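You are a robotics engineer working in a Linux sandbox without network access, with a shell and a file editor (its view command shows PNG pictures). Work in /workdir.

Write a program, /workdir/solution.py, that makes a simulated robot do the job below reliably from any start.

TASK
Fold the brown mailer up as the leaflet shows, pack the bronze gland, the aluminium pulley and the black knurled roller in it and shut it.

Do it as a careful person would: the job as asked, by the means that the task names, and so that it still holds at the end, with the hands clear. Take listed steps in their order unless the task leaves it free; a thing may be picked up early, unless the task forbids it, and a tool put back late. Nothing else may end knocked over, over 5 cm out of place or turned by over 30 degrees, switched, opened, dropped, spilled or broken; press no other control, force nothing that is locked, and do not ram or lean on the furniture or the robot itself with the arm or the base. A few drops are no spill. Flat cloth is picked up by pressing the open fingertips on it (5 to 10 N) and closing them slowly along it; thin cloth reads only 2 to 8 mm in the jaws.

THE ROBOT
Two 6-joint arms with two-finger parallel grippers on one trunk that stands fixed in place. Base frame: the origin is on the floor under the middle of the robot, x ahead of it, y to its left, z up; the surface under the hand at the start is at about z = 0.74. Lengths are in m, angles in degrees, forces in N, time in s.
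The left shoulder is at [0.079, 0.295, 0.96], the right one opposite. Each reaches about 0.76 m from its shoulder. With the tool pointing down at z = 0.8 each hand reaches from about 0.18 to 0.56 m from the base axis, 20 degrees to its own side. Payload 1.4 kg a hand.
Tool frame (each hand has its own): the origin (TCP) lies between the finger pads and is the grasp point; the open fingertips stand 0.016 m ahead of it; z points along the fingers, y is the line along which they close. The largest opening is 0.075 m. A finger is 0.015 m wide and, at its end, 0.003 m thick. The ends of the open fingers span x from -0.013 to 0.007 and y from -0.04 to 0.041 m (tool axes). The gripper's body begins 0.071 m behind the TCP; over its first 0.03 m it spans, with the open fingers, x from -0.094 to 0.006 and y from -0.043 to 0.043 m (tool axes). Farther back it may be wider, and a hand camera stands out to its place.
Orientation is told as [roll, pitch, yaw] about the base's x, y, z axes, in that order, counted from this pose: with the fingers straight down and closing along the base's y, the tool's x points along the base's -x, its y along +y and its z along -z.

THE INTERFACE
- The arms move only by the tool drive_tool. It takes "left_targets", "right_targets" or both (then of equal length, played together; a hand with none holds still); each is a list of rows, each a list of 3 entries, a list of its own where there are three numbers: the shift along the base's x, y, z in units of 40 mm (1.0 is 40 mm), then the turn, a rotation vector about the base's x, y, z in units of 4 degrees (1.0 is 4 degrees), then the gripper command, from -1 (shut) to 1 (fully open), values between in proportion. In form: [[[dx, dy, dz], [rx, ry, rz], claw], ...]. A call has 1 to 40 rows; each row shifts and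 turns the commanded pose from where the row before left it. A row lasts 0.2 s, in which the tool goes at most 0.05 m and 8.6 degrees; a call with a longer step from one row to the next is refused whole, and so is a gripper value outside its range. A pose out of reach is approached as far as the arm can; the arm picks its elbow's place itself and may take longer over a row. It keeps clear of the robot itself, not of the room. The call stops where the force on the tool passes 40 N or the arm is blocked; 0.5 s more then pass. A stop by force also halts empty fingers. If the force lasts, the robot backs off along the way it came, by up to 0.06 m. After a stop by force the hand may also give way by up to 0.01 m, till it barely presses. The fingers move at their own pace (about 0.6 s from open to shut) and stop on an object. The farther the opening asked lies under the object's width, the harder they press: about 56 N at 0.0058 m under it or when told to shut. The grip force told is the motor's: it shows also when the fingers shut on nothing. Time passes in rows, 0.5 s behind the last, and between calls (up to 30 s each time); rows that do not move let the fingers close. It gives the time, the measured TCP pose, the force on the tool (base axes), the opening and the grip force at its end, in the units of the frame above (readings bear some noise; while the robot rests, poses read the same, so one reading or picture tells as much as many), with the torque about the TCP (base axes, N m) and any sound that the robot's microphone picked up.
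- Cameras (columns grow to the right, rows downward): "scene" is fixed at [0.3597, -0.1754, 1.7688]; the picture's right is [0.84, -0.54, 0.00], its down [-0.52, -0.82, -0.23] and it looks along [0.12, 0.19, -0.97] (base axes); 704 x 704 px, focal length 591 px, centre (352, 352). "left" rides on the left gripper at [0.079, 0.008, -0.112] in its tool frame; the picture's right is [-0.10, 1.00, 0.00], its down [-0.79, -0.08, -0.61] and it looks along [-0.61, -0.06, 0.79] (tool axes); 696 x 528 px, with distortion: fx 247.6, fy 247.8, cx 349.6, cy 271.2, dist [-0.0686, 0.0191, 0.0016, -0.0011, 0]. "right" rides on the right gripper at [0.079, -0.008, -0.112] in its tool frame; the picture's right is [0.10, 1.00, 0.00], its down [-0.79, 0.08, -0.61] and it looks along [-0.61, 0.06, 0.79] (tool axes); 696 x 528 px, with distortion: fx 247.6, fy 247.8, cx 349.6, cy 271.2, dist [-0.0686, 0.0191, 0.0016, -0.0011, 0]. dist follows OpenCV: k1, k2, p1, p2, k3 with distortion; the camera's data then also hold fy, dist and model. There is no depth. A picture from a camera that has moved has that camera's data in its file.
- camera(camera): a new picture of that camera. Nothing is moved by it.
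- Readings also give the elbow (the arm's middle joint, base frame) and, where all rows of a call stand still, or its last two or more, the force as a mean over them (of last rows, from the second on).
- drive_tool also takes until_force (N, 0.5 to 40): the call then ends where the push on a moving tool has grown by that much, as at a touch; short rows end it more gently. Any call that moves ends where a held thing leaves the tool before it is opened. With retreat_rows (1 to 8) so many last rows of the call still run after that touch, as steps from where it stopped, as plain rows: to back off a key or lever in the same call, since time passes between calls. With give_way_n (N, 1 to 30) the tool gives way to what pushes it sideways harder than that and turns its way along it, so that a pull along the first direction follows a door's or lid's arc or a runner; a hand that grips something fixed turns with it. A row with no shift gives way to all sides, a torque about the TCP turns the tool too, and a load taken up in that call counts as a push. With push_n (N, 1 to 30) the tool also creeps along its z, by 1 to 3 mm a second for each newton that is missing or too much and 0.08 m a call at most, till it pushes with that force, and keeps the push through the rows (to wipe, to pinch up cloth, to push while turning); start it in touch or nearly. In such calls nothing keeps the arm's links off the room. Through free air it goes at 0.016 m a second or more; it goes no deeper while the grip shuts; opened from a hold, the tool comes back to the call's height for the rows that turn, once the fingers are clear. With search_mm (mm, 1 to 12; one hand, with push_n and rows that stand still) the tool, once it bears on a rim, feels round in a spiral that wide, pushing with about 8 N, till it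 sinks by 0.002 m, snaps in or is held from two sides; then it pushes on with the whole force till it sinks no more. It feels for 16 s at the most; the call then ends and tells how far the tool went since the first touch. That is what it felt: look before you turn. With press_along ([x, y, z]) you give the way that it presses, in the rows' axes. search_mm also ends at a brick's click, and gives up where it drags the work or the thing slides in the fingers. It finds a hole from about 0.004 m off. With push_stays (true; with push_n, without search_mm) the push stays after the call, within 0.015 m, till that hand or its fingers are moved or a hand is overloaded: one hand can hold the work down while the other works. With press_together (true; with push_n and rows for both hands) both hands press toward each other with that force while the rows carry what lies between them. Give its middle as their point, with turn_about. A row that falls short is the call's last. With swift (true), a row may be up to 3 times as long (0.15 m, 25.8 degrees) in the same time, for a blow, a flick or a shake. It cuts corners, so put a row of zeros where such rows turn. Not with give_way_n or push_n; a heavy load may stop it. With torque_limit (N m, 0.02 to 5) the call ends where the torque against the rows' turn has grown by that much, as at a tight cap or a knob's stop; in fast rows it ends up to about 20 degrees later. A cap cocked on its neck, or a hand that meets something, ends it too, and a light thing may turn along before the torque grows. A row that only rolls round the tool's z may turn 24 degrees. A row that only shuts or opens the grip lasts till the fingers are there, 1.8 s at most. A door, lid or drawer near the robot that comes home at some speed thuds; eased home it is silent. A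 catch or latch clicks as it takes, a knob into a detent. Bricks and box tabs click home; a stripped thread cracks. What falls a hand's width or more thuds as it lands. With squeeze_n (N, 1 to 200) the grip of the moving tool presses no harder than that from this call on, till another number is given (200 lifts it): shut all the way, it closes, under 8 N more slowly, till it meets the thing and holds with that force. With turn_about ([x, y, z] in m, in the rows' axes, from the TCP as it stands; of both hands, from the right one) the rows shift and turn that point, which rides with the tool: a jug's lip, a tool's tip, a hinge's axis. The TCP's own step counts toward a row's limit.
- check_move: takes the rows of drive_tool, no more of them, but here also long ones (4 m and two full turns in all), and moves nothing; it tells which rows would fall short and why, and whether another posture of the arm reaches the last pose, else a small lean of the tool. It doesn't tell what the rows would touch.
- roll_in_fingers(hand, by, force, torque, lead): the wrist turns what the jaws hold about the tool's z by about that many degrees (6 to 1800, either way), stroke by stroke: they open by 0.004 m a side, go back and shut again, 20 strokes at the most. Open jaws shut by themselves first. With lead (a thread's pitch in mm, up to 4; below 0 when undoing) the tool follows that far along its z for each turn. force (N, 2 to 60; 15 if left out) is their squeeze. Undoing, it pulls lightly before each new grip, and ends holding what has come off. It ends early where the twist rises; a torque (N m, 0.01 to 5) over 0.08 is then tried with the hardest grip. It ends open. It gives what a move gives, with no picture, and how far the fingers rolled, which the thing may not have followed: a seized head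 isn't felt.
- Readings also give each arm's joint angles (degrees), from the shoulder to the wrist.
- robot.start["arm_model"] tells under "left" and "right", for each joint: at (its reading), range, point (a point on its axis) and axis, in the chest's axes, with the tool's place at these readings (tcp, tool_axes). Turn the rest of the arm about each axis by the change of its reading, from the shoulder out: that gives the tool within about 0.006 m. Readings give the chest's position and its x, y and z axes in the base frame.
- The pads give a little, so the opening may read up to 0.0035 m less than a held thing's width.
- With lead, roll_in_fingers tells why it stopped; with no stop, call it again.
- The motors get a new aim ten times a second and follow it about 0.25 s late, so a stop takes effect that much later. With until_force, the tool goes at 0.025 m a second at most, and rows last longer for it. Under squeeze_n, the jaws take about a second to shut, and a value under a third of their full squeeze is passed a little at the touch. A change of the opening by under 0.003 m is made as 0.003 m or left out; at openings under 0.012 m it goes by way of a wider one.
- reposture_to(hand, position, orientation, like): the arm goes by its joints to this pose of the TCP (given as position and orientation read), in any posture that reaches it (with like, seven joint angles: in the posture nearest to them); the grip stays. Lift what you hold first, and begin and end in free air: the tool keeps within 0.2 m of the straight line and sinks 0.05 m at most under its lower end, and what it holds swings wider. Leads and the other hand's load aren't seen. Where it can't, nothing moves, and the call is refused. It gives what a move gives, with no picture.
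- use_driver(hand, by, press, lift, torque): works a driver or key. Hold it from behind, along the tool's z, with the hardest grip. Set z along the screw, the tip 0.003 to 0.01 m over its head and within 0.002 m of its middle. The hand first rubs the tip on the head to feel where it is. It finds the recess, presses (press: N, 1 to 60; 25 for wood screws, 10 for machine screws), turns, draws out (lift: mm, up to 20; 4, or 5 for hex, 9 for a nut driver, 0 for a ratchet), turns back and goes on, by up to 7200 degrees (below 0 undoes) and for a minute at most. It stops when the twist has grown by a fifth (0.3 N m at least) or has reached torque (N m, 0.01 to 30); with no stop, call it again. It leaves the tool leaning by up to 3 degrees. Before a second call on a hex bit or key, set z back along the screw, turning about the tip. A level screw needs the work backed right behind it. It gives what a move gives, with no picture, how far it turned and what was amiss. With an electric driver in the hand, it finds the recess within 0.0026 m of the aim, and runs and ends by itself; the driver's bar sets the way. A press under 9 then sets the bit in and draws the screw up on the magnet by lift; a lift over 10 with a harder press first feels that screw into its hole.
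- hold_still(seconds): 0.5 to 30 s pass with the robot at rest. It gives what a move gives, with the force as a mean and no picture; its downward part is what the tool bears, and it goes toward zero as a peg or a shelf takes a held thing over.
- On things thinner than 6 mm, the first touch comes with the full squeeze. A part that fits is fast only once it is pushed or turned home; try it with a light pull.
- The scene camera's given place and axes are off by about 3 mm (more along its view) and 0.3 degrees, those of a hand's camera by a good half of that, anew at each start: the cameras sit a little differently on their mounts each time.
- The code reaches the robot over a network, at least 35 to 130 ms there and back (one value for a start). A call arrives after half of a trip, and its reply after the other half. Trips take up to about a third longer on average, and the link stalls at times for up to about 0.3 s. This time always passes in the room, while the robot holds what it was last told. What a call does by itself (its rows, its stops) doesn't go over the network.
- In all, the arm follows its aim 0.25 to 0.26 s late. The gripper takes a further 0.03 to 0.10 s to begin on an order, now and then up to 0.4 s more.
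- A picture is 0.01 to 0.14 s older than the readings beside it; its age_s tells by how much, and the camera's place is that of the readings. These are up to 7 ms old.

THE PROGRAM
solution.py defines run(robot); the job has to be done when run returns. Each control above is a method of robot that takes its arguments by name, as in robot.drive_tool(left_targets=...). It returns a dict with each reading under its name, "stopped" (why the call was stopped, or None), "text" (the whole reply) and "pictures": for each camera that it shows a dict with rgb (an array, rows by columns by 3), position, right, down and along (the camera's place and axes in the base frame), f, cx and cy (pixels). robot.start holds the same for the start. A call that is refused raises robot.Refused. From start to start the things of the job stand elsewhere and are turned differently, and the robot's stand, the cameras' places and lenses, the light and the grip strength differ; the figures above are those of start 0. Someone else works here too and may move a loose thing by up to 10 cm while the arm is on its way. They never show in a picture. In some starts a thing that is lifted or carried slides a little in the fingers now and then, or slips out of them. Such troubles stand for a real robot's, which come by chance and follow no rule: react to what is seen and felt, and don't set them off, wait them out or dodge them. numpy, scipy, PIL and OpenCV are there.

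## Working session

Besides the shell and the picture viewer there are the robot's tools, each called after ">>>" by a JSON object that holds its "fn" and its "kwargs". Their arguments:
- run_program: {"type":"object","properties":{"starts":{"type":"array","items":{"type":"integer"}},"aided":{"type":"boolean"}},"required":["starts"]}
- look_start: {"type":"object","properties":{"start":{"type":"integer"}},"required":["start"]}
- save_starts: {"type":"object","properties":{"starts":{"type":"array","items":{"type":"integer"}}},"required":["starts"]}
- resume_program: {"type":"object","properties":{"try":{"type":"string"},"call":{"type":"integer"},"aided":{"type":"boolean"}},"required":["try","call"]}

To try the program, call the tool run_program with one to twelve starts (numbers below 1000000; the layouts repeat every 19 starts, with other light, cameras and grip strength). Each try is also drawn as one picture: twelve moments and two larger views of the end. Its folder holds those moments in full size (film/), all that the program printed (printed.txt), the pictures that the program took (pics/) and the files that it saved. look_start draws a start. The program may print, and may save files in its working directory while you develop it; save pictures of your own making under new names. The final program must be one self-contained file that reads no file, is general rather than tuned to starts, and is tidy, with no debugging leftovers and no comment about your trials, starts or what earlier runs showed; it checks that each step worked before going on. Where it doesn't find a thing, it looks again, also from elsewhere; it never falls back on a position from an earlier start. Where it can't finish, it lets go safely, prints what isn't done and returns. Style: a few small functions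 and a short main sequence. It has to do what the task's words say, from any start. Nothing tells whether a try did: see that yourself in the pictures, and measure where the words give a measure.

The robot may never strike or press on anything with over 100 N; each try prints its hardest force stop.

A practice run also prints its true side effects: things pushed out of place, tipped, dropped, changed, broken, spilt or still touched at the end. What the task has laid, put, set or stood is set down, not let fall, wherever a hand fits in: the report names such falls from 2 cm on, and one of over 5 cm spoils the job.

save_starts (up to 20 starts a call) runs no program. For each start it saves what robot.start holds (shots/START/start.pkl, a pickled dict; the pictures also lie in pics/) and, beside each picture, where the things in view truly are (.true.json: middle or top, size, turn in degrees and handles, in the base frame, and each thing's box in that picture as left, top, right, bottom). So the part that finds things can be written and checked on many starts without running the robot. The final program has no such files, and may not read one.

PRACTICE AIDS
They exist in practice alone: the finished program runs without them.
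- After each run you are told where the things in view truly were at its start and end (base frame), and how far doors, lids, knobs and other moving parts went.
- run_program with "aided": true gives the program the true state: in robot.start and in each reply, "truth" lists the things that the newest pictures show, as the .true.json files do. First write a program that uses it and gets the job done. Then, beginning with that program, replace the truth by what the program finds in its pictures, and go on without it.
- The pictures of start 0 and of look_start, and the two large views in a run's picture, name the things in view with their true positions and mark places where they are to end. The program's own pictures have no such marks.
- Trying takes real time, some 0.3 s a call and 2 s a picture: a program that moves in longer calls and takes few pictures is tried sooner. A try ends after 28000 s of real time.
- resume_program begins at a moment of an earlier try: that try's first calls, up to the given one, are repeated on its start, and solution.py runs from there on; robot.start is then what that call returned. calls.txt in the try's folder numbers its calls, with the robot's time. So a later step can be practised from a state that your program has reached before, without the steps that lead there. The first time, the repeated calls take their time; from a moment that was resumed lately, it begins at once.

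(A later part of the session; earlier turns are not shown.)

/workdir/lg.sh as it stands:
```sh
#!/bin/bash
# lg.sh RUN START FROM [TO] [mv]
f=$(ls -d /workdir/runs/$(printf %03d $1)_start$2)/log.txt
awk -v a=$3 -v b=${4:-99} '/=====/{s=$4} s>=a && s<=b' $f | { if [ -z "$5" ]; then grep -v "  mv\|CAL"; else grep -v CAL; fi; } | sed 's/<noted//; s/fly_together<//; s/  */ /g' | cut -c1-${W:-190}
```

>>> {"fn": "run_program", "kwargs": {"starts": [0,3,6,7,10,11,12,13,14,15], "aided": true}}

```text
start 0: the program ran to its end; ended at 958 s after 637 calls; force stops 0; side effects: none; picture: runs/093_start0/film.png
truly, at the start (base frame, m): brown mailer middle [0.438, 0.074, 0.741], turned -60.0 degrees; bronze gland middle [0.469, 0.304, 0.748], turned 146.0 degrees; brown mailer inside top [0.442, 0.076, 0.743], turned -60.0 degrees; aluminium pulley middle [0.77, 0.261, 0.748], turned 176.0 degrees; black knurled roller middle [0.632, -0.307, 0.748], turned 83.0 degrees; brown mailer right front ear middle [0.423, -0.072, 0.741], turned to -0.0 degrees (shut 90.0, open 0.0); brown mailer left wall top middle [0.354, 0.22, 0.741], turned to 0.0 degrees (shut 90.0, open 0.0); brown mailer left inner wall middle [0.336, 0.25, 0.741], turned to 0.0 degrees (shut 90.0, open 0.0); brown mailer left outer wall middle [0.372, 0.188, 0.741], turned to -0.0 degrees (shut 90.0, open 0.0); brown mailer front wall middle [0.363, 0.031, 0.741], turned to 0.0 degrees (shut 90.0, open 0.0); brown mailer left front ear middle [0.305, 0.134, 0.741], turned to -0.0 degrees (shut 90.0, open 0.0); brown mailer left back ear middle [0.453, 0.22, 0.741], turned to 0.0 degrees (shut 90.0, open 0.0); brown mailer right outer wall middle [0.504, -0.04, 0.741], turned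 to -0.0 degrees (shut 90.0, open 0.0); brown mailer right wall top middle [0.522, -0.071, 0.741], turned to 0.0 degrees (shut 90.0, open 0.0); brown mailer right inner wall middle [0.54, -0.102, 0.741], turned to 0.0 degrees (shut 90.0, open 0.0); brown mailer left lid wing middle [0.532, 0.257, 0.741], turned to 0.0 degrees (shut 90.0, open 0.0)
truly, at the end (base frame, m): brown mailer middle [0.409, 0.002, 0.741], turned -90.0 degrees; brown mailer left wall top middle [0.409, 0.097, 0.808], turned to 83.6 degrees (shut 90.0, open 0.0); brown mailer right wall top middle [0.41, -0.093, 0.808], turned to 90.3 degrees (shut 90.0, open 0.0); brown mailer left outer wall middle [0.409, 0.1, 0.775], turned to 89.6 degrees (shut 90.0, open 0.0); brown mailer right outer wall middle [0.41, -0.097, 0.775], turned to 89.6 degrees (shut 90.0, open 0.0); brown mailer left inner wall middle [0.409, 0.093, 0.776], turned to 95.8 degrees (shut 90.0, open 0.0); brown mailer left lid wing middle [0.41, 0.083, 0.781], turned to 103.1 degrees (shut 90.0, open 0.0); brown mailer right inner wall middle [0.41, -0.09, 0.775], turned to 89.0 degrees (shut 90.0, open 0.0); brown mailer right lid wing middle [0.411, -0.08, 0.781], turned to 103.2 degrees (shut 90.0, open 0.0); brown mailer lid middle [0.409, 0.002, 0.805], turned to 91.4 degrees (shut 90.0, open 0.0); brown mailer front wall middle [0.355, 0.001, 0.774], turned to 89.2 degrees (shut 90.0, open 0.0); brown mailer tuck flap middle [0.358, 0.001, 0.773], turned to 88.2 degrees (shut 90.0, open 0.0); brown mailer back wall middle [0.462, 0.002, 0.775], turned to 91.1 degrees (shut 90.0, open 0.0)
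truly, parts that move: brown mailer right front ear turns from 90 (shut) to 0 (open) degrees: -0 at the start, -7.6 to 165.6 on the way, 89.7 at the end; brown mailer left wall top turns from 90 (shut) to 0 (open) degrees: 0 at the start, -0.1 to 98.7 on the way, 83.6 at the end; brown mailer left inner wall turns from 90 (shut) to 0 (open) degrees: 0 at the start, 0 to 97.3 on the way, 95.8 at the end; brown mailer left outer wall turns from 90 (shut) to 0 (open) degrees: -0 at the start, -0 to 90.5 on the way, 89.6 at the end; brown mailer front wall turns from 90 (shut) to 0 (open) degrees: 0 at the start, 0 to 138.7 on the way, 89.2 at the end; brown mailer left front ear turns from 90 (shut) to 0 (open) degrees: -0 at the start, -7.6 to 163.3 on the way, 89.5 at the end; brown mailer left back ear turns from 90 (shut) to 0 (open) degrees: 0 at the start, -72.2 to 171.9 on the way, 89.5 at the end; brown mailer right outer wall turns from 90 (shut) to 0 (open) degrees: -0 at the start, -0 to 90.8 on the way, 89.6 at the end
ALL DONE
t 957

start 3: the program ran to its end; ended at 871 s after 606 calls; force stops 0; side effects: none; picture: runs/093_start3/film.png
truly, at the start (base frame, m): brown mailer middle [0.432, -0.168, 0.741], turned -40.0 degrees; bronze gland middle [0.375, 0.171, 0.748], turned -133.0 degrees; brown mailer inside top [0.435, -0.165, 0.743], turned -40.0 degrees; aluminium pulley middle [0.547, 0.244, 0.748], turned 97.0 degrees; black knurled roller middle [0.476, -0.385, 0.748], turned 9.0 degrees; brown mailer left inner wall middle [0.276, -0.038, 0.741], turned to 0.0 degrees (shut 90.0, open 0.0); brown mailer left back ear middle [0.396, -0.026, 0.741], turned to 0.0 degrees (shut 90.0, open 0.0); brown mailer left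 lid wing middle [0.457, 0.036, 0.741], turned to 0.0 degrees (shut 90.0, open 0.0); brown mailer front wall middle [0.377, -0.235, 0.741], turned to 0.0 degrees (shut 90.0, open 0.0); brown mailer left front ear middle [0.286, -0.158, 0.741], turned to -0.0 degrees (shut 90.0, open 0.0); brown mailer left wall top middle [0.303, -0.061, 0.741], turned to 0.0 degrees (shut 90.0, open 0.0); brown mailer left outer wall middle [0.331, -0.084, 0.741], turned to -0.0 degrees (shut 90.0, open 0.0); brown mailer right front ear middle [0.469, -0.31, 0.741], turned to -0.0 degrees (shut 90.0, open 0.0); brown mailer back wall middle [0.488, -0.101, 0.741], turned to -0.0 degrees (shut 90.0, open 0.0); brown mailer right outer wall middle [0.533, -0.252, 0.741], turned to -0.0 degrees (shut 90.0, open 0.0); brown mailer lid middle [0.543, -0.036, 0.741], turned to -0.0 degrees (shut 90.0, open 0.0)
truly, at the end (base frame, m): brown mailer left wall top middle [0.402, 0.103, 0.808], turned to 80.3 degrees (shut 90.0, open 0.0); brown mailer left outer wall middle [0.402, 0.106, 0.775], turned to 89.7 degrees (shut 90.0, open 0.0); brown mailer right wall top middle [0.4, -0.088, 0.808], turned to 89.7 degrees (shut 90.0, open 0.0); brown mailer left inner wall middle [0.402, 0.099, 0.776], turned to 99.0 degrees (shut 90.0, open 0.0); brown mailer right outer wall middle [0.4, -0.091, 0.775], turned to 89.6 degrees (shut 90.0, open 0.0); brown mailer right inner wall middle [0.4, -0.084, 0.775], turned to 89.7 degrees (shut 90.0, open 0.0); brown mailer right lid wing middle [0.402, -0.074, 0.781], turned to 103.3 degrees (shut 90.0, open 0.0); brown mailer lid middle [0.402, 0.007, 0.805], turned to 91.4 degrees (shut 90.0, open 0.0); brown mailer front wall middle [0.347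, 0.008, 0.774], turned to 89.2 degrees (shut 90.0, open 0.0); brown mailer tuck flap middle [0.35, 0.008, 0.773], turned to 88.2 degrees (shut 90.0, open 0.0); brown mailer back wall middle [0.455, 0.007, 0.775], turned to 91.1 degrees (shut 90.0, open 0.0)
truly, parts that move: brown mailer left inner wall turns from 90 (shut) to 0 (open) degrees: 0 at the start, -0.3 to 110.6 on the way, 99 at the end; brown mailer left back ear turns from 90 (shut) to 0 (open) degrees: 0 at the start, -73.8 to 172 on the way, 89.5 at the end; brown mailer left lid wing turns from 90 (shut) to 0 (open) degrees: 0 at the start, -5.7 to 172 on the way, 103.2 at the end; brown mailer front wall turns from 90 (shut) to 0 (open) degrees: 0 at the start, 0 to 137.2 on the way, 89.2 at the end; brown mailer left front ear turns from 90 (shut) to 0 (open) degrees: -0 at the start, -4.7 to 168.3 on the way, 89.5 at the end; brown mailer left wall top turns from 90 (shut) to 0 (open) degrees: 0 at the start, -0.2 to 98.8 on the way, 80.3 at the end; brown mailer left outer wall turns from 90 (shut) to 0 (open) degrees: -0 at the start, -0 to 90.6 on the way, 89.7 at the end; brown mailer right front ear turns from 90 (shut) to 0 (open) degrees: -0 at the start, -4.7 to 163.7 on the way, 89.5 at the end
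ALL DONE
t 870

start 6: the program ran to its end; ended at 852 s after 612 calls; force stops 0; side effects: none; picture: runs/093_start6/film.png
truly, at the start (base frame, m): brown mailer middle [0.525, 0.049, 0.741], turned 106.0 degrees; bronze gland middle [0.621, 0.323, 0.748], turned -28.0 degrees; brown mailer inside top [0.521, 0.048, 0.743], turned 106.0 degrees; aluminium pulley middle [0.325, 0.308, 0.748], turned -28.0 degrees; black knurled roller middle [0.372, -0.167, 0.748], turned 91.0 degrees; brown mailer right back ear middle [0.409, 0.139, 0.741], turned to 0.0 degrees (shut 90.0, open 0.0); brown mailer right lid wing middle [0.328, 0.108, 0.741], turned to 0.0 degrees (shut 90.0, open 0.0); brown mailer tuck flap middle [0.281, -0.022, 0.741], turned to -0.0 degrees (shut 90.0, open 0.0); brown mailer right inner wall middle [0.468, 0.245, 0.741], turned to 0.0 degrees (shut 90.0, open 0.0); brown mailer right wall top middle [0.478, 0.21, 0.741], turned to 0.0 degrees (shut 90.0, open 0.0); brown mailer right outer wall middle [0.488, 0.175, 0.741], turned to -0.0 degrees (shut 90.0, open 0.0); brown mailer lid middle [0.359, 0.001, 0.741], turned to -0.0 degrees (shut 90.0, open 0.0); brown mailer left lid wing middle [0.39, -0.106, 0.741], turned to 0.0 degrees (shut 90.0, open 0.0); brown mailer back wall middle [0.441, 0.025, 0.741], turned to -0.0 degrees (shut 90.0, open 0.0); brown mailer right front ear middle [0.574, 0.187, 0.741], turned to -0.0 degrees (shut 90.0, open 0.0); brown mailer left back ear middle [0.476, -0.089, 0.741], turned to 0.0 degrees (shut 90.0, open 0.0)
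truly, at the end (base frame, m): brown mailer middle [0.409, -0.003, 0.741], turned -90.0 degrees; brown mailer right wall top middle [0.409, -0.098, 0.808], turned to 90.3 degrees (shut 90.0, open 0.0); brown mailer left wall top middle [0.41, 0.092, 0.808], turned to 80.3 degrees (shut 90.0, open 0.0); brown mailer left outer wall middle [0.41, 0.095, 0.775], turned to 89.7 degrees (shut 90.0, open 0.0); brown mailer right outer wall middle [0.409, -0.102, 0.775], turned to 89.6 degrees (shut 90.0, open 0.0); brown mailer left inner wall middle [0.41, 0.088, 0.776], turned to 99.0 degrees (shut 90.0, open 0.0); brown mailer right inner wall middle [0.409, -0.095, 0.775], turned to 89.0 degrees (shut 90.0, open 0.0); brown mailer right lid wing middle [0.41, -0.085, 0.781], turned to 103.3 degrees (shut 90.0, open 0.0); brown mailer lid middle [0.409, -0.003, 0.805], turned to 91.4 degrees (shut 90.0, open 0.0); brown mailer front wall middle [0.355, -0.003, 0.774], turned to 89.2 degrees (shut 90.0, open 0.0); brown mailer tuck flap middle [0.358, -0.003, 0.773], turned to 88.2 degrees (shut 90.0, open 0.0); brown mailer back wall middle [0.463, -0.004, 0.775], turned to 91.1 degrees (shut 90.0, open 0.0)
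truly, parts that move: brown mailer right back ear turns from 90 (shut) to 0 (open) degrees: 0 at the start, -65 to 165.2 on the way, 89.5 at the end; brown mailer right lid wing turns from 90 (shut) to 0 (open) degrees: 0 at the start, -1.4 to 172 on the way, 103.3 at the end; brown mailer tuck flap turns from 90 (shut) to 0 (open) degrees: -0 at the start, -0 to 128.9 on the way, 88.2 at the end; brown mailer right inner wall turns from 90 (shut) to 0 (open) degrees: 0 at the start, 0 to 110.2 on the way, 89 at the end; brown mailer right wall top turns from 90 (shut) to 0 (open) degrees: 0 at the start, -0.3 to 98.7 on the way, 90.3 at the end; brown mailer right outer wall turns from 90 (shut) to 0 (open) degrees: -0 at the start, -0 to 90.6 on the way, 89.6 at the end; brown mailer lid turns from 90 (shut) to 0 (open) degrees: -0 at the start, -4.2 to 91.4 on the way, 91.4 at the end; brown mailer left lid wing turns from 90 (shut) to 0 (open) degrees: 0 at the start, -6.4 to 172 on the way, 103.2 at the end
ALL DONE
t 852

start 7: the program ran to its end; ended at 993 s after 694 calls; force stops 0; side effects: none; picture: runs/093_start7/film.png
truly, at the start (base frame, m): brown mailer middle [0.269, -0.01, 0.741], turned -84.0 degrees; bronze gland middle [0.514, 0.248, 0.748], turned -40.0 degrees; brown mailer inside top [0.273, -0.01, 0.743], turned -84.0 degrees; aluminium pulley middle [0.586, 0.149, 0.748], turned -85.0 degrees; black knurled roller middle [0.381, -0.418, 0.748], turned -176.0 degrees; brown mailer right inner wall middle [0.289, -0.213, 0.741], turned to 0.0 degrees (shut 90.0, open 0.0); brown mailer right wall top middle [0.285, -0.177, 0.741], turned to 0.0 degrees (shut 90.0, open 0.0); brown mailer right back ear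 middle [0.366, -0.12, 0.741], turned to 0.0 degrees (shut 90.0, open 0.0); brown mailer right outer wall middle [0.282, -0.141, 0.741], turned to -0.0 degrees (shut 90.0, open 0.0); brown mailer right lid wing middle [0.451, -0.104, 0.741], turned to 0.0 degrees (shut 90.0, open 0.0); brown mailer right front ear middle [0.195, -0.137, 0.741], turned to -0.0 degrees (shut 90.0, open 0.0); brown mailer back wall middle [0.356, -0.001, 0.741], turned to -0.0 degrees (shut 90.0, open 0.0); brown mailer lid middle [0.441, 0.007, 0.741], turned to -0.0 degrees (shut 90.0, open 0.0); brown mailer front wall middle [0.183, -0.018, 0.741], turned to -0.0 degrees (shut 90.0, open 0.0); brown mailer tuck flap middle [0.522, 0.015, 0.741], turned to -0.0 degrees (shut 90.0, open 0.0); brown mailer left back ear middle [0.342, 0.117, 0.741], turned to 0.0 degrees (shut 90.0, open 0.0)
truly, at the end (base frame, m): brown mailer middle [0.415, -0.003, 0.741], turned -88.0 degrees; brown mailer right wall top middle [0.418, -0.098, 0.808], turned to 89.2 degrees (shut 90.0, open 0.0); brown mailer left wall top middle [0.412, 0.092, 0.808], turned to 80.6 degrees (shut 90.0, open 0.0); brown mailer right outer wall middle [0.418, -0.102, 0.775], turned to 89.6 degrees (shut 90.0, open 0.0); brown mailer right inner wall middle [0.418, -0.095, 0.775], turned to 90.2 degrees (shut 90.0, open 0.0); brown mailer left outer wall middle [0.412, 0.095, 0.775], turned to 89.7 degrees (shut 90.0, open 0.0); brown mailer right lid wing middle [0.419, -0.085, 0.782], turned to 103.2 degrees (shut 90.0, open 0.0); brown mailer left inner wall middle [0.412, 0.088, 0.776], turned to 98.7 degrees (shut 90.0, open 0.0); brown mailer left lid wing middle [0.413, 0.078, 0.782], turned to 103.3 degrees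 (shut 90.0, open 0.0); brown mailer lid middle [0.415, -0.003, 0.806], turned to 90.4 degrees (shut 90.0, open 0.0); brown mailer tuck flap middle [0.364, -0.005, 0.775], turned to 89.2 degrees (shut 90.0, open 0.0); brown mailer front wall middle [0.361, -0.005, 0.774], turned to 89.2 degrees (shut 90.0, open 0.0); brown mailer back wall middle [0.469, -0.001, 0.775], turned to 91.1 degrees (shut 90.0, open 0.0); leaflet middle [0.766, -0.133, 0.873], turned -99.0 degrees
truly, parts that move: brown mailer right inner wall turns from 90 (shut) to 0 (open) degrees: 0 at the start, 0 to 110.9 on the way, 90.2 at the end; brown mailer right wall top turns from 90 (shut) to 0 (open) degrees: 0 at the start, -0.3 to 98.9 on the way, 89.2 at the end; brown mailer right back ear turns from 90 (shut) to 0 (open) degrees: 0 at the start, -70.7 to 170.5 on the way, 89.6 at the end; brown mailer right outer wall turns from 90 (shut) to 0 (open) degrees: -0 at the start, -0 to 90.6 on the way, 89.6 at the end; brown mailer right lid wing turns from 90 (shut) to 0 (open) degrees: 0 at the start, -1.5 to 172 on the way, 103.2 at the end; brown mailer right front ear turns from 90 (shut) to 0 (open) degrees: -0 at the start, -7.7 to 161 on the way, 89.5 at the end; brown mailer back wall turns from 90 (shut) to 0 (open) degrees: -0 at the start, -0 to 160.1 on the way, 91.1 at the end; brown mailer lid turns from 90 (shut) to 0 (open) degrees: -0 at the start, -5.2 to 90.6 on the way, 90.4 at the end
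t722 16 pack the aluminium pulley: the aluminium pulley slipped from the fingers
t803 17 pack the black knurled roller: the right hand does not get to its place
ALL DONE
t 992

start 10: the program ran to its end; ended at 905 s after 627 calls; force stops 0; side effects: none; picture: runs/093_start10/film.png
truly, at the start (base frame, m): brown mailer middle [0.371, 0.037, 0.741], turned -101.0 degrees; bronze gland middle [0.336, 0.265, 0.748], turned -47.0 degrees; brown mailer inside top [0.375, 0.036, 0.743], turned -101.0 degrees; aluminium pulley middle [0.535, 0.243, 0.748], turned -148.0 degrees; black knurled roller middle [0.556, -0.235, 0.748], turned 101.0 degrees; brown mailer right outer wall middle [0.346, -0.092, 0.741], turned to -0.0 degrees (shut 90.0, open 0.0); brown mailer left front ear middle [0.31, 0.17, 0.741], turned to -0.0 degrees (shut 90.0, open 0.0); brown mailer right wall top middle [0.339, -0.128, 0.741], turned to 0.0 degrees (shut 90.0, open 0.0); brown mailer left outer wall middle [0.397, 0.166, 0.741], turned to -0.0 degrees (shut 90.0, open 0.0); brown mailer left wall top middle [0.404, 0.201, 0.741], turned to 0.0 degrees (shut 90.0, open 0.0); brown mailer right front ear middle [0.265, -0.064, 0.741], turned to -0.0 degrees (shut 90.0, open 0.0); brown mailer right inner wall middle [0.333, -0.163, 0.741], turned to 0.0 degrees (shut 90.0, open 0.0); brown mailer left inner wall middle [0.41, 0.236, 0.741], turned to 0.0 degrees (shut 90.0, open 0.0); brown mailer right back ear middle [0.433, -0.096, 0.741], turned to 0.0 degrees (shut 90.0, open 0.0); brown mailer left back ear middle [0.478, 0.137, 0.741], turned to 0.0 degrees (shut 90.0, open 0.0); brown mailer front wall middle [0.286, 0.053, 0.741], turned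 to 0.0 degrees (shut 90.0, open 0.0)
truly, at the end (base frame, m): brown mailer left wall top middle [0.403, 0.098, 0.808], turned to 79.7 degrees (shut 90.0, open 0.0); brown mailer right wall top middle [0.408, -0.092, 0.808], turned to 88.9 degrees (shut 90.0, open 0.0); brown mailer left outer wall middle [0.403, 0.101, 0.775], turned to 89.7 degrees (shut 90.0, open 0.0); brown mailer right outer wall middle [0.408, -0.096, 0.775], turned to 89.6 degrees (shut 90.0, open 0.0); brown mailer left inner wall middle [0.403, 0.094, 0.776], turned to 99.5 degrees (shut 90.0, open 0.0); brown mailer right inner wall middle [0.408, -0.089, 0.775], turned to 90.4 degrees (shut 90.0, open 0.0); brown mailer right lid wing middle [0.409, -0.079, 0.781], turned to 103.2 degrees (shut 90.0, open 0.0); brown mailer lid middle [0.406, 0.003, 0.805], turned to 91.4 degrees (shut 90.0, open 0.0); brown mailer front wall middle [0.351, 0.001, 0.774], turned to 89.2 degrees (shut 90.0, open 0.0); brown mailer tuck flap middle [0.354, 0.001, 0.773], turned to 88.2 degrees (shut 90.0, open 0.0); brown mailer back wall middle [0.459, 0.004, 0.775], turned to 91.2 degrees (shut 90.0, open 0.0)
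truly, parts that move: brown mailer right outer wall turns from 90 (shut) to 0 (open) degrees: -0 at the start, -0 to 90.6 on the way, 89.6 at the end; brown mailer left front ear turns from 90 (shut) to 0 (open) degrees: -0 at the start, -4.7 to 164.6 on the way, 89.7 at the end; brown mailer right wall top turns from 90 (shut) to 0 (open) degrees: 0 at the start, -0.3 to 98.7 on the way, 88.9 at the end; brown mailer left outer wall turns from 90 (shut) to 0 (open) degrees: -0 at the start, -0 to 90.6 on the way, 89.7 at the end; brown mailer left wall top turns from 90 (shut) to 0 (open) degrees: 0 at the start, -0.2 to 98.3 on the way, 79.7 at the end; brown mailer right front ear turns from 90 (shut) to 0 (open) degrees: -0 at the start, -4.7 to 166.3 on the way, 89.5 at the end; brown mailer right inner wall turns from 90 (shut) to 0 (open) degrees: 0 at the start, 0 to 110.7 on the way, 90.4 at the end; brown mailer left inner wall turns from 90 (shut) to 0 (open) degrees: 0 at the start, -0.3 to 111.1 on the way, 99.5 at the end
ALL DONE
t 904

start 11: the program ran to its end; ended at 339 s after 228 calls; force stops 1, the hardest at 40 N; side effects: none; picture: runs/093_start11/film.png
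truly, at the start (base frame, m): brown mailer middle [0.399, 0.038, 0.741], turned -85.0 degrees; bronze gland middle [0.603, 0.24, 0.748], turned -127.0 degrees; brown mailer inside top [0.403, 0.038, 0.743], turned -85.0 degrees; aluminium pulley middle [0.517, 0.208, 0.748], turned -17.0 degrees; black knurled roller middle [0.636, -0.25, 0.748], turned -118.0 degrees; brown mailer left wall top middle [0.385, 0.205, 0.741], turned to 0.0 degrees (shut 90.0, open 0.0); brown mailer left inner wall middle [0.382, 0.241, 0.741], turned to 0.0 degrees (shut 90.0, open 0.0); brown mailer left outer wall middle [0.388, 0.169, 0.741], turned to -0.0 degrees (shut 90.0, open 0.0); brown mailer left front ear middle [0.304, 0.15, 0.741], turned to -0.0 degrees (shut 90.0, open 0.0); brown mailer left back ear middle [0.474, 0.163, 0.741], turned to 0.0 degrees (shut 90.0, open 0.0); brown mailer right front ear middle [0.323, -0.087, 0.741], turned to -0.0 degrees (shut 90.0, open 0.0); brown mailer right wall top middle [0.412, -0.129, 0.741], turned to 0.0 degrees (shut 90.0, open 0.0); brown mailer right outer wall middle [0.409, -0.093, 0.741], turned to -0.0 degrees (shut 90.0, open 0.0); brown mailer right inner wall middle [0.415, -0.165, 0.741], turned to 0.0 degrees (shut 90.0, open 0.0); brown mailer front wall middle [0.312, 0.031, 0.741], turned to 0.0 degrees (shut 90.0, open 0.0); brown mailer back wall middle [0.486, 0.045, 0.741], turned to -0.0 degrees (shut 90.0, open 0.0)
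truly, at the end (base frame, m): brown mailer middle [0.401, 0.045, 0.741], turned -18.0 degrees; bronze gland middle [0.391, 0.433, 0.748], turned -98.0 degrees; brown mailer inside top [0.403, 0.048, 0.743], turned -18.0 degrees; aluminium pulley middle [0.475, 0.429, 0.748], turned 12.0 degrees; black knurled roller middle [0.393, -0.446, 0.748], turned -146.0 degrees; brown mailer front wall middle [0.374, -0.038, 0.742], turned to 0.0 degrees (shut 90.0, open 0.0); brown mailer lid middle [0.442, 0.167, 0.833], turned to 0.8 degrees (shut 90.0, open 0.0); brown mailer back wall middle [0.425, 0.116, 0.767], turned to 50.3 degrees (shut 90.0, open 0.0); brown mailer left front ear middle [0.262, 0.001, 0.742], turned to 0.0 degrees (shut 90.0, open 0.0); brown mailer left outer wall middle [0.277, 0.086, 0.742], turned to 0.0 degrees (shut 90.0, open 0.0); brown mailer left lid wing middle [0.336, 0.202, 0.833], turned to 0.0 degrees (shut 90.0, open 0.0); brown mailer left back ear middle [0.312, 0.152, 0.766], turned to 0.0 degrees (shut 90.0, open 0.0); brown mailer tuck flap middle [0.456, 0.208, 0.901], turned to 17.6 degrees (shut 90.0, open 0.0); brown mailer right front ear middle [0.487, -0.074, 0.742], turned to 0.0 degrees (shut 90.0, open 0.0); brown mailer left wall top middle [0.242, 0.098, 0.742], turned to -0.0 degrees (shut 90.0, open 0.0); brown mailer right lid wing middle [0.548, 0.132, 0.833], turned to 0.0 degrees (shut 90.0, open 0.0)
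truly, parts that move: brown mailer left wall top turns from 90 (shut) to 0 (open) degrees: 0 at the start, 0 to 0 on the way, -0 at the end; brown mailer left inner wall turns from 90 (shut) to 0 (open) degrees: 0 at the start, 0 to 0 on the way, -0 at the end; brown mailer left outer wall turns from 90 (shut) to 0 (open) degrees: -0 at the start, -0 to -0 on the way, 0 at the end; brown mailer left front ear turns from 90 (shut) to 0 (open) degrees: -0 at the start, -0 to -0 on the way, 0 at the end; brown mailer left back ear turns from 90 (shut) to 0 (open) degrees: 0 at the start, 0 to 0 on the way, 0 at the end; brown mailer right front ear turns from 90 (shut) to 0 (open) degrees: -0 at the start, -0 to -0 on the way, 0 at the end; brown mailer right wall top turns from 90 (shut) to 0 (open) degrees: 0 at the start, 0 to 0 on the way, -0 at the end; brown mailer right outer wall turns from 90 (shut) to 0 (open) degrees: -0 at the start, -0 to -0 on the way, 0 at the end
t143 5 turn the mailer: stopped in row 15 (left hand): the force on the tool passed its limit at 40 N (the reading
t288 8 fold the front wall: the front wall did not lift
t327 8 fold the front wall: the front wall did not lift
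GAVE UP
t 339

start 12: the program ran to its end; ended at 959 s after 648 calls; force stops 0; side effects: none; picture: runs/093_start12/film.png
truly, at the start (base frame, m): brown mailer middle [0.475, 0.012, 0.741], turned 62.0 degrees; bronze gland middle [0.477, 0.348, 0.748], turned 8.0 degrees; brown mailer inside top [0.471, 0.014, 0.743], turned 62.0 degrees; aluminium pulley middle [0.478, 0.262, 0.748], turned 91.0 degrees; black knurled roller middle [0.645, -0.257, 0.748], turned -88.0 degrees; brown mailer left inner wall middle [0.381, -0.168, 0.741], turned to 0.0 degrees (shut 90.0, open 0.0); brown mailer left wall top middle [0.397, -0.136, 0.741], turned to 0.0 degrees (shut 90.0, open 0.0); brown mailer right lid wing middle [0.374, 0.191, 0.741], turned to 0.0 degrees (shut 90.0, open 0.0); brown mailer left front ear middle [0.496, -0.133, 0.741], turned to -0.0 degrees (shut 90.0, open 0.0); brown mailer left outer wall middle [0.414, -0.104, 0.741], turned to -0.0 degrees (shut 90.0, open 0.0)
truly, at the end (base frame, m): brown mailer middle [0.405, 0.002, 0.741], turned -90.0 degrees; brown mailer left wall top middle [0.405, 0.097, 0.808], turned to 84.9 degrees (shut 90.0, open 0.0); brown mailer right wall top middle [0.405, -0.093, 0.808], turned to 89.1 degrees (shut 90.0, open 0.0); brown mailer left outer wall middle [0.405, 0.1, 0.775], turned to 89.6 degrees (shut 90.0, open 0.0); brown mailer left inner wall middle [0.405, 0.093, 0.776], turned to 94.9 degrees (shut 90.0, open 0.0); brown mailer left lid wing middle [0.406, 0.083, 0.781], turned to 103.2 degrees (shut 90.0, open 0.0); brown mailer right outer wall middle [0.405, -0.097, 0.775], turned to 89.6 degrees (shut 90.0, open 0.0); brown mailer right inner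 wall middle [0.405, -0.09, 0.775], turned to 90.3 degrees (shut 90.0, open 0.0); brown mailer right lid wing middle [0.407, -0.08, 0.781], turned to 103.2 degrees (shut 90.0, open 0.0); brown mailer lid middle [0.405, 0.002, 0.805], turned to 91.4 degrees (shut 90.0, open 0.0); brown mailer front wall middle [0.351, 0.002, 0.774], turned to 89.2 degrees (shut 90.0, open 0.0); brown mailer tuck flap middle [0.354, 0.002, 0.773], turned to 88.2 degrees (shut 90.0, open 0.0); brown mailer back wall middle [0.458, 0.002, 0.775], turned to 91.1 degrees (shut 90.0, open 0.0)
truly, parts that move: brown mailer left inner wall turns from 90 (shut) to 0 (open) degrees: 0 at the start, 0 to 111.4 on the way, 94.9 at the end; brown mailer left wall top turns from 90 (shut) to 0 (open) degrees: 0 at the start, 0 to 98.8 on the way, 84.9 at the end; brown mailer right lid wing turns from 90 (shut) to 0 (open) degrees: 0 at the start, -1.4 to 172 on the way, 103.2 at the end; brown mailer left front ear turns from 90 (shut) to 0 (open) degrees: -0 at the start, -12.2 to 164 on the way, 89.5 at the end; brown mailer left outer wall turns from 90 (shut) to 0 (open) degrees: -0 at the start, -0 to 90.5 on the way, 89.6 at the end; brown mailer tuck flap turns from 90 (shut) to 0 (open) degrees: -0 at the start, -0 to 130.4 on the way, 88.2 at the end; brown mailer right back ear turns from 90 (shut) to 0 (open) degrees: 0 at the start, -72.9 to 172 on the way, 89.5 at the end; brown mailer lid turns from 90 (shut) to 0 (open) degrees: -0 at the start, -5.6 to 91.4 on the way, 91.4 at the end
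ALL DONE
t 959

start 13: the program ran to its end; ended at 934 s after 699 calls; force stops 0; side effects: none; picture: runs/093_start13/film.png
truly, at the start (base frame, m): brown mailer middle [0.302, 0.059, 0.741], turned -103.0 degrees; bronze gland middle [0.531, 0.331, 0.748], turned 159.0 degrees; brown mailer inside top [0.306, 0.058, 0.743], turned -103.0 degrees; aluminium pulley middle [0.428, 0.36, 0.748], turned 155.0 degrees; black knurled roller middle [0.456, -0.191, 0.748], turned -172.0 degrees; brown mailer right outer wall middle [0.273, -0.069, 0.741], turned to -0.0 degrees (shut 90.0, open 0.0); brown mailer right front ear middle [0.192, -0.038, 0.741], turned to -0.0 degrees (shut 90.0, open 0.0); brown mailer right wall top middle [0.265, -0.105, 0.741], turned to 0.0 degrees (shut 90.0, open 0.0); brown mailer right back ear middle [0.36, -0.076, 0.741], turned to 0.0 degrees (shut 90.0, open 0.0); brown mailer right inner wall middle [0.257, -0.14, 0.741], turned to 0.0 degrees (shut 90.0, open 0.0); brown mailer left inner wall middle [0.347, 0.258, 0.741], turned to 0.0 degrees (shut 90.0, open 0.0); brown mailer left wall top middle [0.339, 0.223, 0.741], turned to 0.0 degrees (shut 90.0, open 0.0); brown mailer front wall middle [0.217, 0.078, 0.741], turned to 0.0 degrees (shut 90.0, open 0.0); brown mailer left outer wall middle [0.331, 0.187, 0.741], turned to -0.0 degrees (shut 90.0, open 0.0); brown mailer left front ear middle [0.245, 0.194, 0.741], turned to -0.0 degrees (shut 90.0, open 0.0); brown mailer back wall middle [0.387, 0.04, 0.741], turned to -0.0 degrees (shut 90.0, open 0.0)
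truly, at the end (base frame, m): brown mailer middle [0.403, -0.007, 0.741], turned -89.0 degrees; bronze gland middle [0.418, 0.031, 0.751], turned 152.0 degrees; brown mailer inside top [0.407, -0.007, 0.743], turned -89.0 degrees; aluminium pulley middle [0.429, -0.055, 0.751], turned 143.0 degrees; black knurled roller middle [0.372, -0.024, 0.751], turned 174.0 degrees; brown mailer right lid wing middle [0.462, -0.117, 0.86], turned to -1.3 degrees (shut 90.0, open 0.0); brown mailer left lid wing middle [0.46, 0.105, 0.86], turned to -5.6 degrees (shut 90.0, open 0.0); brown mailer right wall top middle [0.404, -0.102, 0.808], turned to 89.6 degrees (shut 90.0, open 0.0); brown mailer left wall top middle [0.401, 0.089, 0.808], turned to 80.1 degrees (shut 90.0, open 0.0); brown mailer right outer wall middle [0.404, -0.105, 0.775], turned to 89.6 degrees (shut 90.0, open 0.0); brown mailer right inner wall middle [0.404, -0.098, 0.775], turned to 89.8 degrees (shut 90.0, open 0.0); brown mailer left outer wall middle [0.401, 0.092, 0.775], turned to 89.7 degrees (shut 90.0, open 0.0); brown mailer right back ear middle [0.434, -0.101, 0.773], turned to 89.5 degrees (shut 90.0, open 0.0); brown mailer left inner wall middle [0.401, 0.085, 0.776], turned to 99.2 degrees (shut 90.0, open 0.0); brown mailer left back ear middle [0.432, 0.089, 0.773], turned to 89.5 degrees (shut 90.0, open 0.0); brown mailer tuck flap middle [0.454, -0.006, 0.941], turned to 16.3 degrees (shut 90.0, open 0.0)
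truly, parts that move: brown mailer right outer wall turns from 90 (shut) to 0 (open) degrees: -0 at the start, -0 to 90.6 on the way, 89.6 at the end; brown mailer right front ear turns from 90 (shut) to 0 (open) degrees: -0 at the start, -13.5 to 163.4 on the way, 89.5 at the end; brown mailer right wall top turns from 90 (shut) to 0 (open) degrees: 0 at the start, -0.3 to 98.4 on the way, 89.6 at the end; brown mailer right back ear turns from 90 (shut) to 0 (open) degrees: 0 at the start, -51.2 to 168.4 on the way, 89.5 at the end; brown mailer right inner wall turns from 90 (shut) to 0 (open) degrees: 0 at the start, 0 to 111.5 on the way, 89.8 at the end; brown mailer left inner wall turns from 90 (shut) to 0 (open) degrees: 0 at the start, -0.1 to 110.8 on the way, 99.2 at the end; brown mailer left wall top turns from 90 (shut) to 0 (open) degrees: 0 at the start, -0.1 to 98.8 on the way, 80.1 at the end; brown mailer front wall turns from 90 (shut) to 0 (open) degrees: 0 at the start, 0 to 141.5 on the way, 89.1 at the end
t236 6 lift the flap: the flap does not lift
t890 17 pack the black knurled roller: the right hand does not get to its place
t922 17 pack the black knurled roller: the black knurled roller is not to be seen
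GAVE UP
t 934

start 14: the program ran to its end; ended at 704 s after 523 calls; force stops 0; side effects: none; picture: runs/093_start14/film.png
truly, at the start (base frame, m): brown mailer middle [0.471, -0.088, 0.741], turned -27.0 degrees; bronze gland middle [0.36, 0.215, 0.748], turned -3.0 degrees; brown mailer inside top [0.473, -0.085, 0.743], turned -27.0 degrees; aluminium pulley middle [0.474, 0.243, 0.748], turned 28.0 degrees; black knurled roller middle [0.498, -0.361, 0.748], turned -62.0 degrees; brown mailer left front ear middle [0.326, -0.11, 0.741], turned to -0.0 degrees (shut 90.0, open 0.0); brown mailer front wall middle [0.432, -0.166, 0.741], turned to 0.0 degrees (shut 90.0, open 0.0); brown mailer left inner wall middle [0.29, 0.005, 0.741], turned to 0.0 degrees (shut 90.0, open 0.0); brown mailer left outer wall middle [0.354, -0.028, 0.741], turned to -0.0 degrees (shut 90.0, open 0.0); brown mailer left wall top middle [0.322, -0.012, 0.741], turned to 0.0 degrees (shut 90.0, open 0.0); brown mailer left back ear middle [0.405, 0.042, 0.741], turned to 0.0 degrees (shut 90.0, open 0.0); brown mailer right front ear middle [0.538, -0.219, 0.741], turned to -0.0 degrees (shut 90.0, open 0.0); brown mailer left lid wing middle [0.451, 0.116, 0.741], turned to 0.0 degrees (shut 90.0, open 0.0); brown mailer right outer wall middle [0.588, -0.148, 0.741], turned to -0.0 degrees (shut 90.0, open 0.0); brown mailer back wall middle [0.511, -0.011, 0.741], turned to -0.0 degrees (shut 90.0, open 0.0); brown mailer right wall top middle [0.621, -0.165, 0.741], turned to 0.0 degrees (shut 90.0, open 0.0)
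truly, at the end (base frame, m): brown mailer middle [0.405, 0.002, 0.741], turned -90.0 degrees; bronze gland middle [0.329, 0.478, 0.748], turned 36.0 degrees; brown mailer inside top [0.409, 0.002, 0.743], turned -90.0 degrees; aluminium pulley middle [0.477, 0.442, 0.748], turned 55.0 degrees; black knurled roller middle [0.389, -0.438, 0.748], turned -75.0 degrees; brown mailer right lid wing middle [0.46, -0.11, 0.86], turned to -1.3 degrees (shut 90.0, open 0.0); brown mailer left lid wing middle [0.462, 0.113, 0.86], turned to -6.0 degrees (shut 90.0, open 0.0); brown mailer left wall top middle [0.405, 0.097, 0.808], turned to 80.3 degrees (shut 90.0, open 0.0); brown mailer right wall top middle [0.405, -0.093, 0.808], turned to 89.2 degrees (shut 90.0, open 0.0); brown mailer left outer wall middle [0.405, 0.1, 0.775], turned to 89.7 degrees (shut 90.0, open 0.0); brown mailer right outer wall middle [0.405, -0.097, 0.775], turned to 89.6 degrees (shut 90.0, open 0.0); brown mailer left inner wall middle [0.405, 0.093, 0.776], turned to 99.0 degrees (shut 90.0, open 0.0); brown mailer tuck flap middle [0.452, 0.002, 0.94], turned to 18.0 degrees (shut 90.0, open 0.0); brown mailer lid middle [0.459, 0.002, 0.86], turned to -1.2 degrees (shut 90.0, open 0.0); brown mailer front wall middle [0.351, 0.002, 0.774], turned to 89.8 degrees (shut 90.0, open 0.0); brown mailer back wall middle [0.459, 0.002, 0.775], turned to 90.2 degrees (shut 90.0, open 0.0)
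truly, parts that move: brown mailer left front ear turns from 90 (shut) to 0 (open) degrees: -0 at the start, -10.1 to 167 on the way, 89.5 at the end; brown mailer front wall turns from 90 (shut) to 0 (open) degrees: 0 at the start, 0 to 139.6 on the way, 89.8 at the end; brown mailer left inner wall turns from 90 (shut) to 0 (open) degrees: 0 at the start, -0.1 to 110.5 on the way, 99 at the end; brown mailer left outer wall turns from 90 (shut) to 0 (open) degrees: -0 at the start, -0 to 90.6 on the way, 89.7 at the end; brown mailer left wall top turns from 90 (shut) to 0 (open) degrees: 0 at the start, -0.2 to 98.8 on the way, 80.3 at the end; brown mailer left back ear turns from 90 (shut) to 0 (open) degrees: 0 at the start, -69.6 to 172 on the way, 89.5 at the end; brown mailer right front ear turns from 90 (shut) to 0 (open) degrees: -0 at the start, -10.1 to 165.5 on the way, 89.5 at the end; brown mailer left lid wing turns from 90 (shut) to 0 (open) degrees: 0 at the start, -6 to 0 on the way, -6 at the end
t664 15 pack the bronze gland: the left hand does not get to its place
t694 15 pack the bronze gland: the left hand does not get to its place
GAVE UP
t 704

start 15: the program ran to its end; ended at 321 s after 231 calls; force stops 0; side effects: none; picture: runs/093_start15/film.png
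truly, at the start (base frame, m): brown mailer middle [0.548, 0.084, 0.741], turned 131.0 degrees; bronze gland middle [0.366, 0.162, 0.748], turned 56.0 degrees; brown mailer inside top [0.545, 0.082, 0.743], turned 131.0 degrees; aluminium pulley middle [0.528, 0.38, 0.748], turned 117.0 degrees; black knurled roller middle [0.431, -0.221, 0.748], turned 32.0 degrees; brown mailer right inner wall middle [0.416, 0.239, 0.741], turned to 0.0 degrees (shut 90.0, open 0.0); brown mailer right wall top middle [0.439, 0.212, 0.741], turned to 0.0 degrees (shut 90.0, open 0.0); brown mailer right back ear middle [0.406, 0.119, 0.741], turned to 0.0 degrees (shut 90.0, open 0.0); brown mailer right outer wall middle [0.463, 0.184, 0.741], turned to -0.0 degrees (shut 90.0, open 0.0); brown mailer right lid wing middle [0.345, 0.056, 0.741], turned to 0.0 degrees (shut 90.0, open 0.0); brown mailer tuck flap middle [0.356, -0.081, 0.741], turned to -0.0 degrees (shut 90.0, open 0.0); brown mailer right front ear middle [0.536, 0.23, 0.741], turned to -0.0 degrees (shut 90.0, open 0.0); brown mailer lid middle [0.418, -0.028, 0.741], turned to -0.0 degrees (shut 90.0, open 0.0); brown mailer back wall middle [0.482, 0.028, 0.741], turned to -0.0 degrees (shut 90.0, open 0.0); brown mailer left lid wing middle [0.49, -0.112, 0.741], turned to 0.0 degrees (shut 90.0, open 0.0); brown mailer front wall middle [0.614, 0.141, 0.741], turned to 0.0 degrees (shut 90.0, open 0.0)
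truly, at the end (base frame, m): brown mailer middle [0.405, -0.046, 0.742], turned -163.0 degrees; bronze gland middle [0.395, 0.439, 0.748], turned 103.0 degrees; brown mailer inside top [0.407, -0.05, 0.743], turned -163.0 degrees; aluminium pulley middle [0.476, 0.438, 0.748], turned 126.0 degrees; black knurled roller middle [0.398, -0.439, 0.748], turned 0.0 degrees; brown mailer front wall middle [0.379, 0.037, 0.742], turned to 0.1 degrees (shut 90.0, open 0.0); brown mailer right front ear middle [0.266, 0.0, 0.742], turned to 0.0 degrees (shut 90.0, open 0.0); brown mailer back wall middle [0.428, -0.118, 0.767], turned to 50.2 degrees (shut 90.0, open 0.0); brown mailer lid middle [0.444, -0.169, 0.833], turned to 0.8 degrees (shut 90.0, open 0.0); brown mailer right outer wall middle [0.28, -0.085, 0.741], turned to -0.0 degrees (shut 90.0, open 0.0); brown mailer right lid wing middle [0.338, -0.202, 0.833], turned to 0.0 degrees (shut 90.0, open 0.0); brown mailer right back ear middle [0.314, -0.152, 0.766], turned to 0.0 degrees (shut 90.0, open 0.0); brown mailer tuck flap middle [0.457, -0.211, 0.901], turned to 17.5 degrees (shut 90.0, open 0.0); brown mailer left front ear middle [0.493, 0.071, 0.742], turned to 0.0 degrees (shut 90.0, open 0.0); brown mailer right wall top middle [0.245, -0.096, 0.742], turned to 0.1 degrees (shut 90.0, open 0.0); brown mailer left lid wing middle [0.55, -0.136, 0.833], turned to 0.0 degrees (shut 90.0, open 0.0)
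truly, parts that move: brown mailer right inner wall turns from 90 (shut) to 0 (open) degrees: 0 at the start, 0 to 0 on the way, 0 at the end; brown mailer right wall top turns from 90 (shut) to 0 (open) degrees: 0 at the start, 0 to 0.2 on the way, 0.1 at the end; brown mailer right back ear turns from 90 (shut) to 0 (open) degrees: 0 at the start, 0 to 0 on the way, 0 at the end; brown mailer right outer wall turns from 90 (shut) to 0 (open) degrees: -0 at the start, -0 to -0 on the way, -0 at the end; brown mailer right lid wing turns from 90 (shut) to 0 (open) degrees: 0 at the start, 0 to 0 on the way, 0 at the end; brown mailer tuck flap turns from 90 (shut) to 0 (open) degrees: -0 at the start, -0 to 51.4 on the way, 17.5 at the end; brown mailer right front ear turns from 90 (shut) to 0 (open) degrees: -0 at the start, -0 to -0 on the way, 0 at the end; brown mailer lid turns from 90 (shut) to 0 (open) degrees: -0 at the start, -0 to 6.1 on the way, 0.8 at the end
t270 8 fold the front wall: the front wall did not lift
t310 8 fold the front wall: the front wall did not lift
GAVE UP
t 321
```

```bash
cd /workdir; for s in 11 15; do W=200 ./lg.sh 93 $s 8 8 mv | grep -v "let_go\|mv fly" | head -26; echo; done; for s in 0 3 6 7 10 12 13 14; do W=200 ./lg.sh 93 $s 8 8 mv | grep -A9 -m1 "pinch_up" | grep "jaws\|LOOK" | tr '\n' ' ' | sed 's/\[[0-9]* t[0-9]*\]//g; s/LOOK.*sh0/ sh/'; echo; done
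```

```text
[174 t261] ===== 8 fold the front wall 
[177 t261] LOOK fold_front [400.7 53. -18.8] [-1.3 6. 0.2] sh0.85 B=51 Fl=17 
[179 t267] jaws l 75.0 -> 74.6 0.0 
[182 t273] mv move<pinch_up l [-22. -49.5 3. ] e[-1.1 -1.4 -1.4] F[ 0. 4. -24.] a[-2.9 2.2 0.7] 
[183 t276] jaws l 65.5 -> 64.8 1.3 
[184 t277] mv move<pinch_up l [-22. -49.5 3. ] e[-0.6 -6.1 -3.8] F[ 0. 4. -24.] a[-0.5 -0.1 0.4] 
[185 t283] jaws l 58.5 -> 63.1 10.4 
[186 t284] mv move<pinch_up l [-22. -49.5 3. ] e[-0.9 -3.2 -4.2] F[ 0. 4. -24.] a[-0.2 0.3 0.1] 
[187 t285] mv move<pinch_up l [-22. -49.5 3. ] e[-0.6 -3.6 -4.6] F[ 0. 4. -24.] a[-0.4 0.7 0.1] 
[188 t286] mv move<pinch_up l [-22. -49.5 3. ] e[ 0.1 -3.4 -5.3] F[ 0. 4. -24.] a[-0.5 0.1 -0. ] 
[189 t287] mv move<pinch_up l [-22. -49.5 3. ] e[-0.3 -2.6 -6. ] F[ 0. 4. -24.] a[-0.2 0.3 -0.1] 
[193 t288] LOOK fold_front [399. 51.3 -18.6] [-1. 7.3 0.4] sh0.87 B=50 Fl=17 
[193 t288] FAILED the front wall did not lift 
[193 t288] EXC the front wall did not lift 
[195 t292] jaws l 75.0 -> 74.6 0.0 
[198 t298] jaws r 0 -> 0.0 34.5 
[203 t301] LOOK attempt<run [399.8 51.8 -18.5] [-1.2 6.8 0.5] sh0.86 B=49(51) Fl=17 
[206 t301] LOOK fold_front [399.8 51.7 -18.5] [-1.2 6.7 0.5] sh0.86 B=49(51) Fl=16 
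[208 t306] jaws l 75.0 -> 74.6 0.1 
[211 t313] mv move<pinch_up l [-22. -49.5 3. ] e[-0.4 -1.3 -2.2] F[ 0. 4. -24.] a[-3.2 2.1 0.5] 
[212 t314] jaws l 65.5 -> 65.5 0.1 
[213 t315] mv move<pinch_up l [-22. -49.5 3. ] e[ 0.8 -5.3 -3.8] F[ 0. 4. -24.] a[-0.5 0. 0.4] 
[214 t321] jaws l 58.5 -> 63.4 15.0 
[215 t322] mv move<pinch_up l [-22. -49.5 3. ] e[ 0.2 -3.7 -4.4] F[ 0. 4. -24.] a[-0.4 0.1 0.1] 
[216 t323] mv move<pinch_up l [-22. -49.5 3. ] e[-0.2 -2.8 -4.8] F[ 0. 4. -24.] a[-0.3 0.4 0.1] 
[217 t324] mv move<pinch_up l [-22. -49.5 3. ] e[ 1.6 -2.7 -5.5] F[ 0. 4. -24.] a[-0.5 0.1 -0.1] 

[174 t244] ===== 8 fold the front wall 
[177 t244] LOOK fold_front [ 404.5 -44.8 -163.2] [-0.5 0.2 -0.2] sh0.88 B=51 Fl=16 
[179 t249] jaws r 75.0 -> 75.0 0.0 
[183 t256] mv move<pinch_up r [ 22. -49.5 3. ] e[ 1.6 -1.6 -2.9] F[ 0. 4. -24.] a[-3.8 -2.2 -0.6] 
[184 t258] jaws r 65.5 -> 66.6 0.5 
[185 t259] mv move<pinch_up r [ 22. -49.5 3. ] e[ 1.6 -3.3 -3.9] F[ 0. 4. -24.] a[-0.1 -0.3 -0.5] 
[186 t265] jaws r 58.5 -> 65.1 13.6 
[187 t266] mv move<pinch_up r [ 22. -49.5 3. ] e[ 1.5 -1.4 -4.4] F[ 0. 4. -24.] a[-0. -0.4 -0.3] 
[188 t267] mv move<pinch_up r [ 22. -49.5 3. ] e[ 2.3 -0.7 -4.7] F[ 0. 4. -24.] a[ 0.2 -0.5 -0.2] 
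[189 t268] mv move<pinch_up r [ 22. -49.5 3. ] e[ 3.3 -0.1 -6. ] F[ 0. 4. -24.] a[ 0.5 -0.6 0.1] 
[190 t269] mv move<pinch_up r [ 22. -49.5 3. ] e[ 3.6 0.3 -6.4] F[ 0. 4. -24.] a[ 0.6 -0.9 0.1] 
[194 t270] LOOK fold_front [ 403.1 -42.6 -163.5] [-0.9 -1.6 -0.5] sh0.92 B=50 Fl=17 
[194 t270] FAILED the front wall did not lift 
[194 t270] EXC the front wall did not lift 
[196 t273] jaws l 0 -> 0.0 46.6 
[199 t279] jaws r 75.0 -> 75.0 0.1 
[204 t283] LOOK attempt<run [ 404.5 -42.9 -163.5] [-0.5 0.1 -0.5] sh0.91 B=49(51) Fl=16 
[207 t283] LOOK fold_front [ 404.4 -42.9 -163.5] [-0.6 0.1 -0.5] sh0.91 B=49(51) Lid=3(1) Fl=16 
[209 t287] jaws r 75.0 -> 75.0 0.0 
[214 t295] mv move<pinch_up r [ 22. -49.5 3. ] e[-0.1 -0.5 -2. ] F[ 0. 4. -24.] a[-3. -2.1 -0.3] 
[215 t297] jaws r 65.5 -> 65.1 0.2 
[216 t298] mv move<pinch_up r [ 22. -49.5 3. ] e[-0.3 -4.3 -4.1] F[ 0. 4. -24.] a[-0.1 -0.1 -0.1] 
[217 t304] jaws r 58.5 -> 63.8 12.1 
[218 t305] mv move<pinch_up r [ 22. -49.5 3. ] e[ 0.2 -4.5 -4.5] F[ 0. 4. -24.] a[ 0. 0.1 -0. ] 
[219 t306] mv move<pinch_up r [ 22. -49.5 3. ] e[ 0.8 -1.1 -5.4] F[ 0. 4. -24.] a[-0. -0.1 -0. ] 
[220 t307] mv move<pinch_up r [ 22. -49.5 3. ] e[ 1.1 -0.9 -5.6] F[ 0. 4. -24.] a[ 0.6 -0.3 0. ] 

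 jaws l 65.5 -> 64.8 0.3   jaws l 58.5 -> 64.0 14.2    sh.87 F=20(23) B=51 Fl=17  
 jaws l 65.5 -> 66.4 2.9   jaws l 58.5 -> 66.0 14.2    sh.92 F=25 B=50 Fl=17  
 jaws r 65.5 -> 65.1 0.7   jaws r 58.5 -> 64.5 15.6    sh.92 F=21(24) B=50 Fl=16  
 jaws l 65.5 -> 65.7 0.1   jaws l 58.5 -> 65.2 14.3    sh.90 F=22(24) B=50 Fl=19  
 jaws r 65.5 -> 65.0 0.0   jaws r 58.5 -> 62.7 15.1    sh.93 F=24 B=51 Fl=16  
 jaws l 65.5 -> 66.9 2.7   jaws l 58.5 -> 65.9 15.3    sh.88 F=22(25) B=52 Fl=17  
 jaws r 65.5 -> 67.2 1.8   jaws r 58.5 -> 66.4 13.8    sh.91 F=24 B=49 Fl=19  
 jaws l 65.5 -> 67.5 6.9   jaws l 58.5 -> 67.2 16.0    sh.90 F=24 B=50 Fl=18  
```

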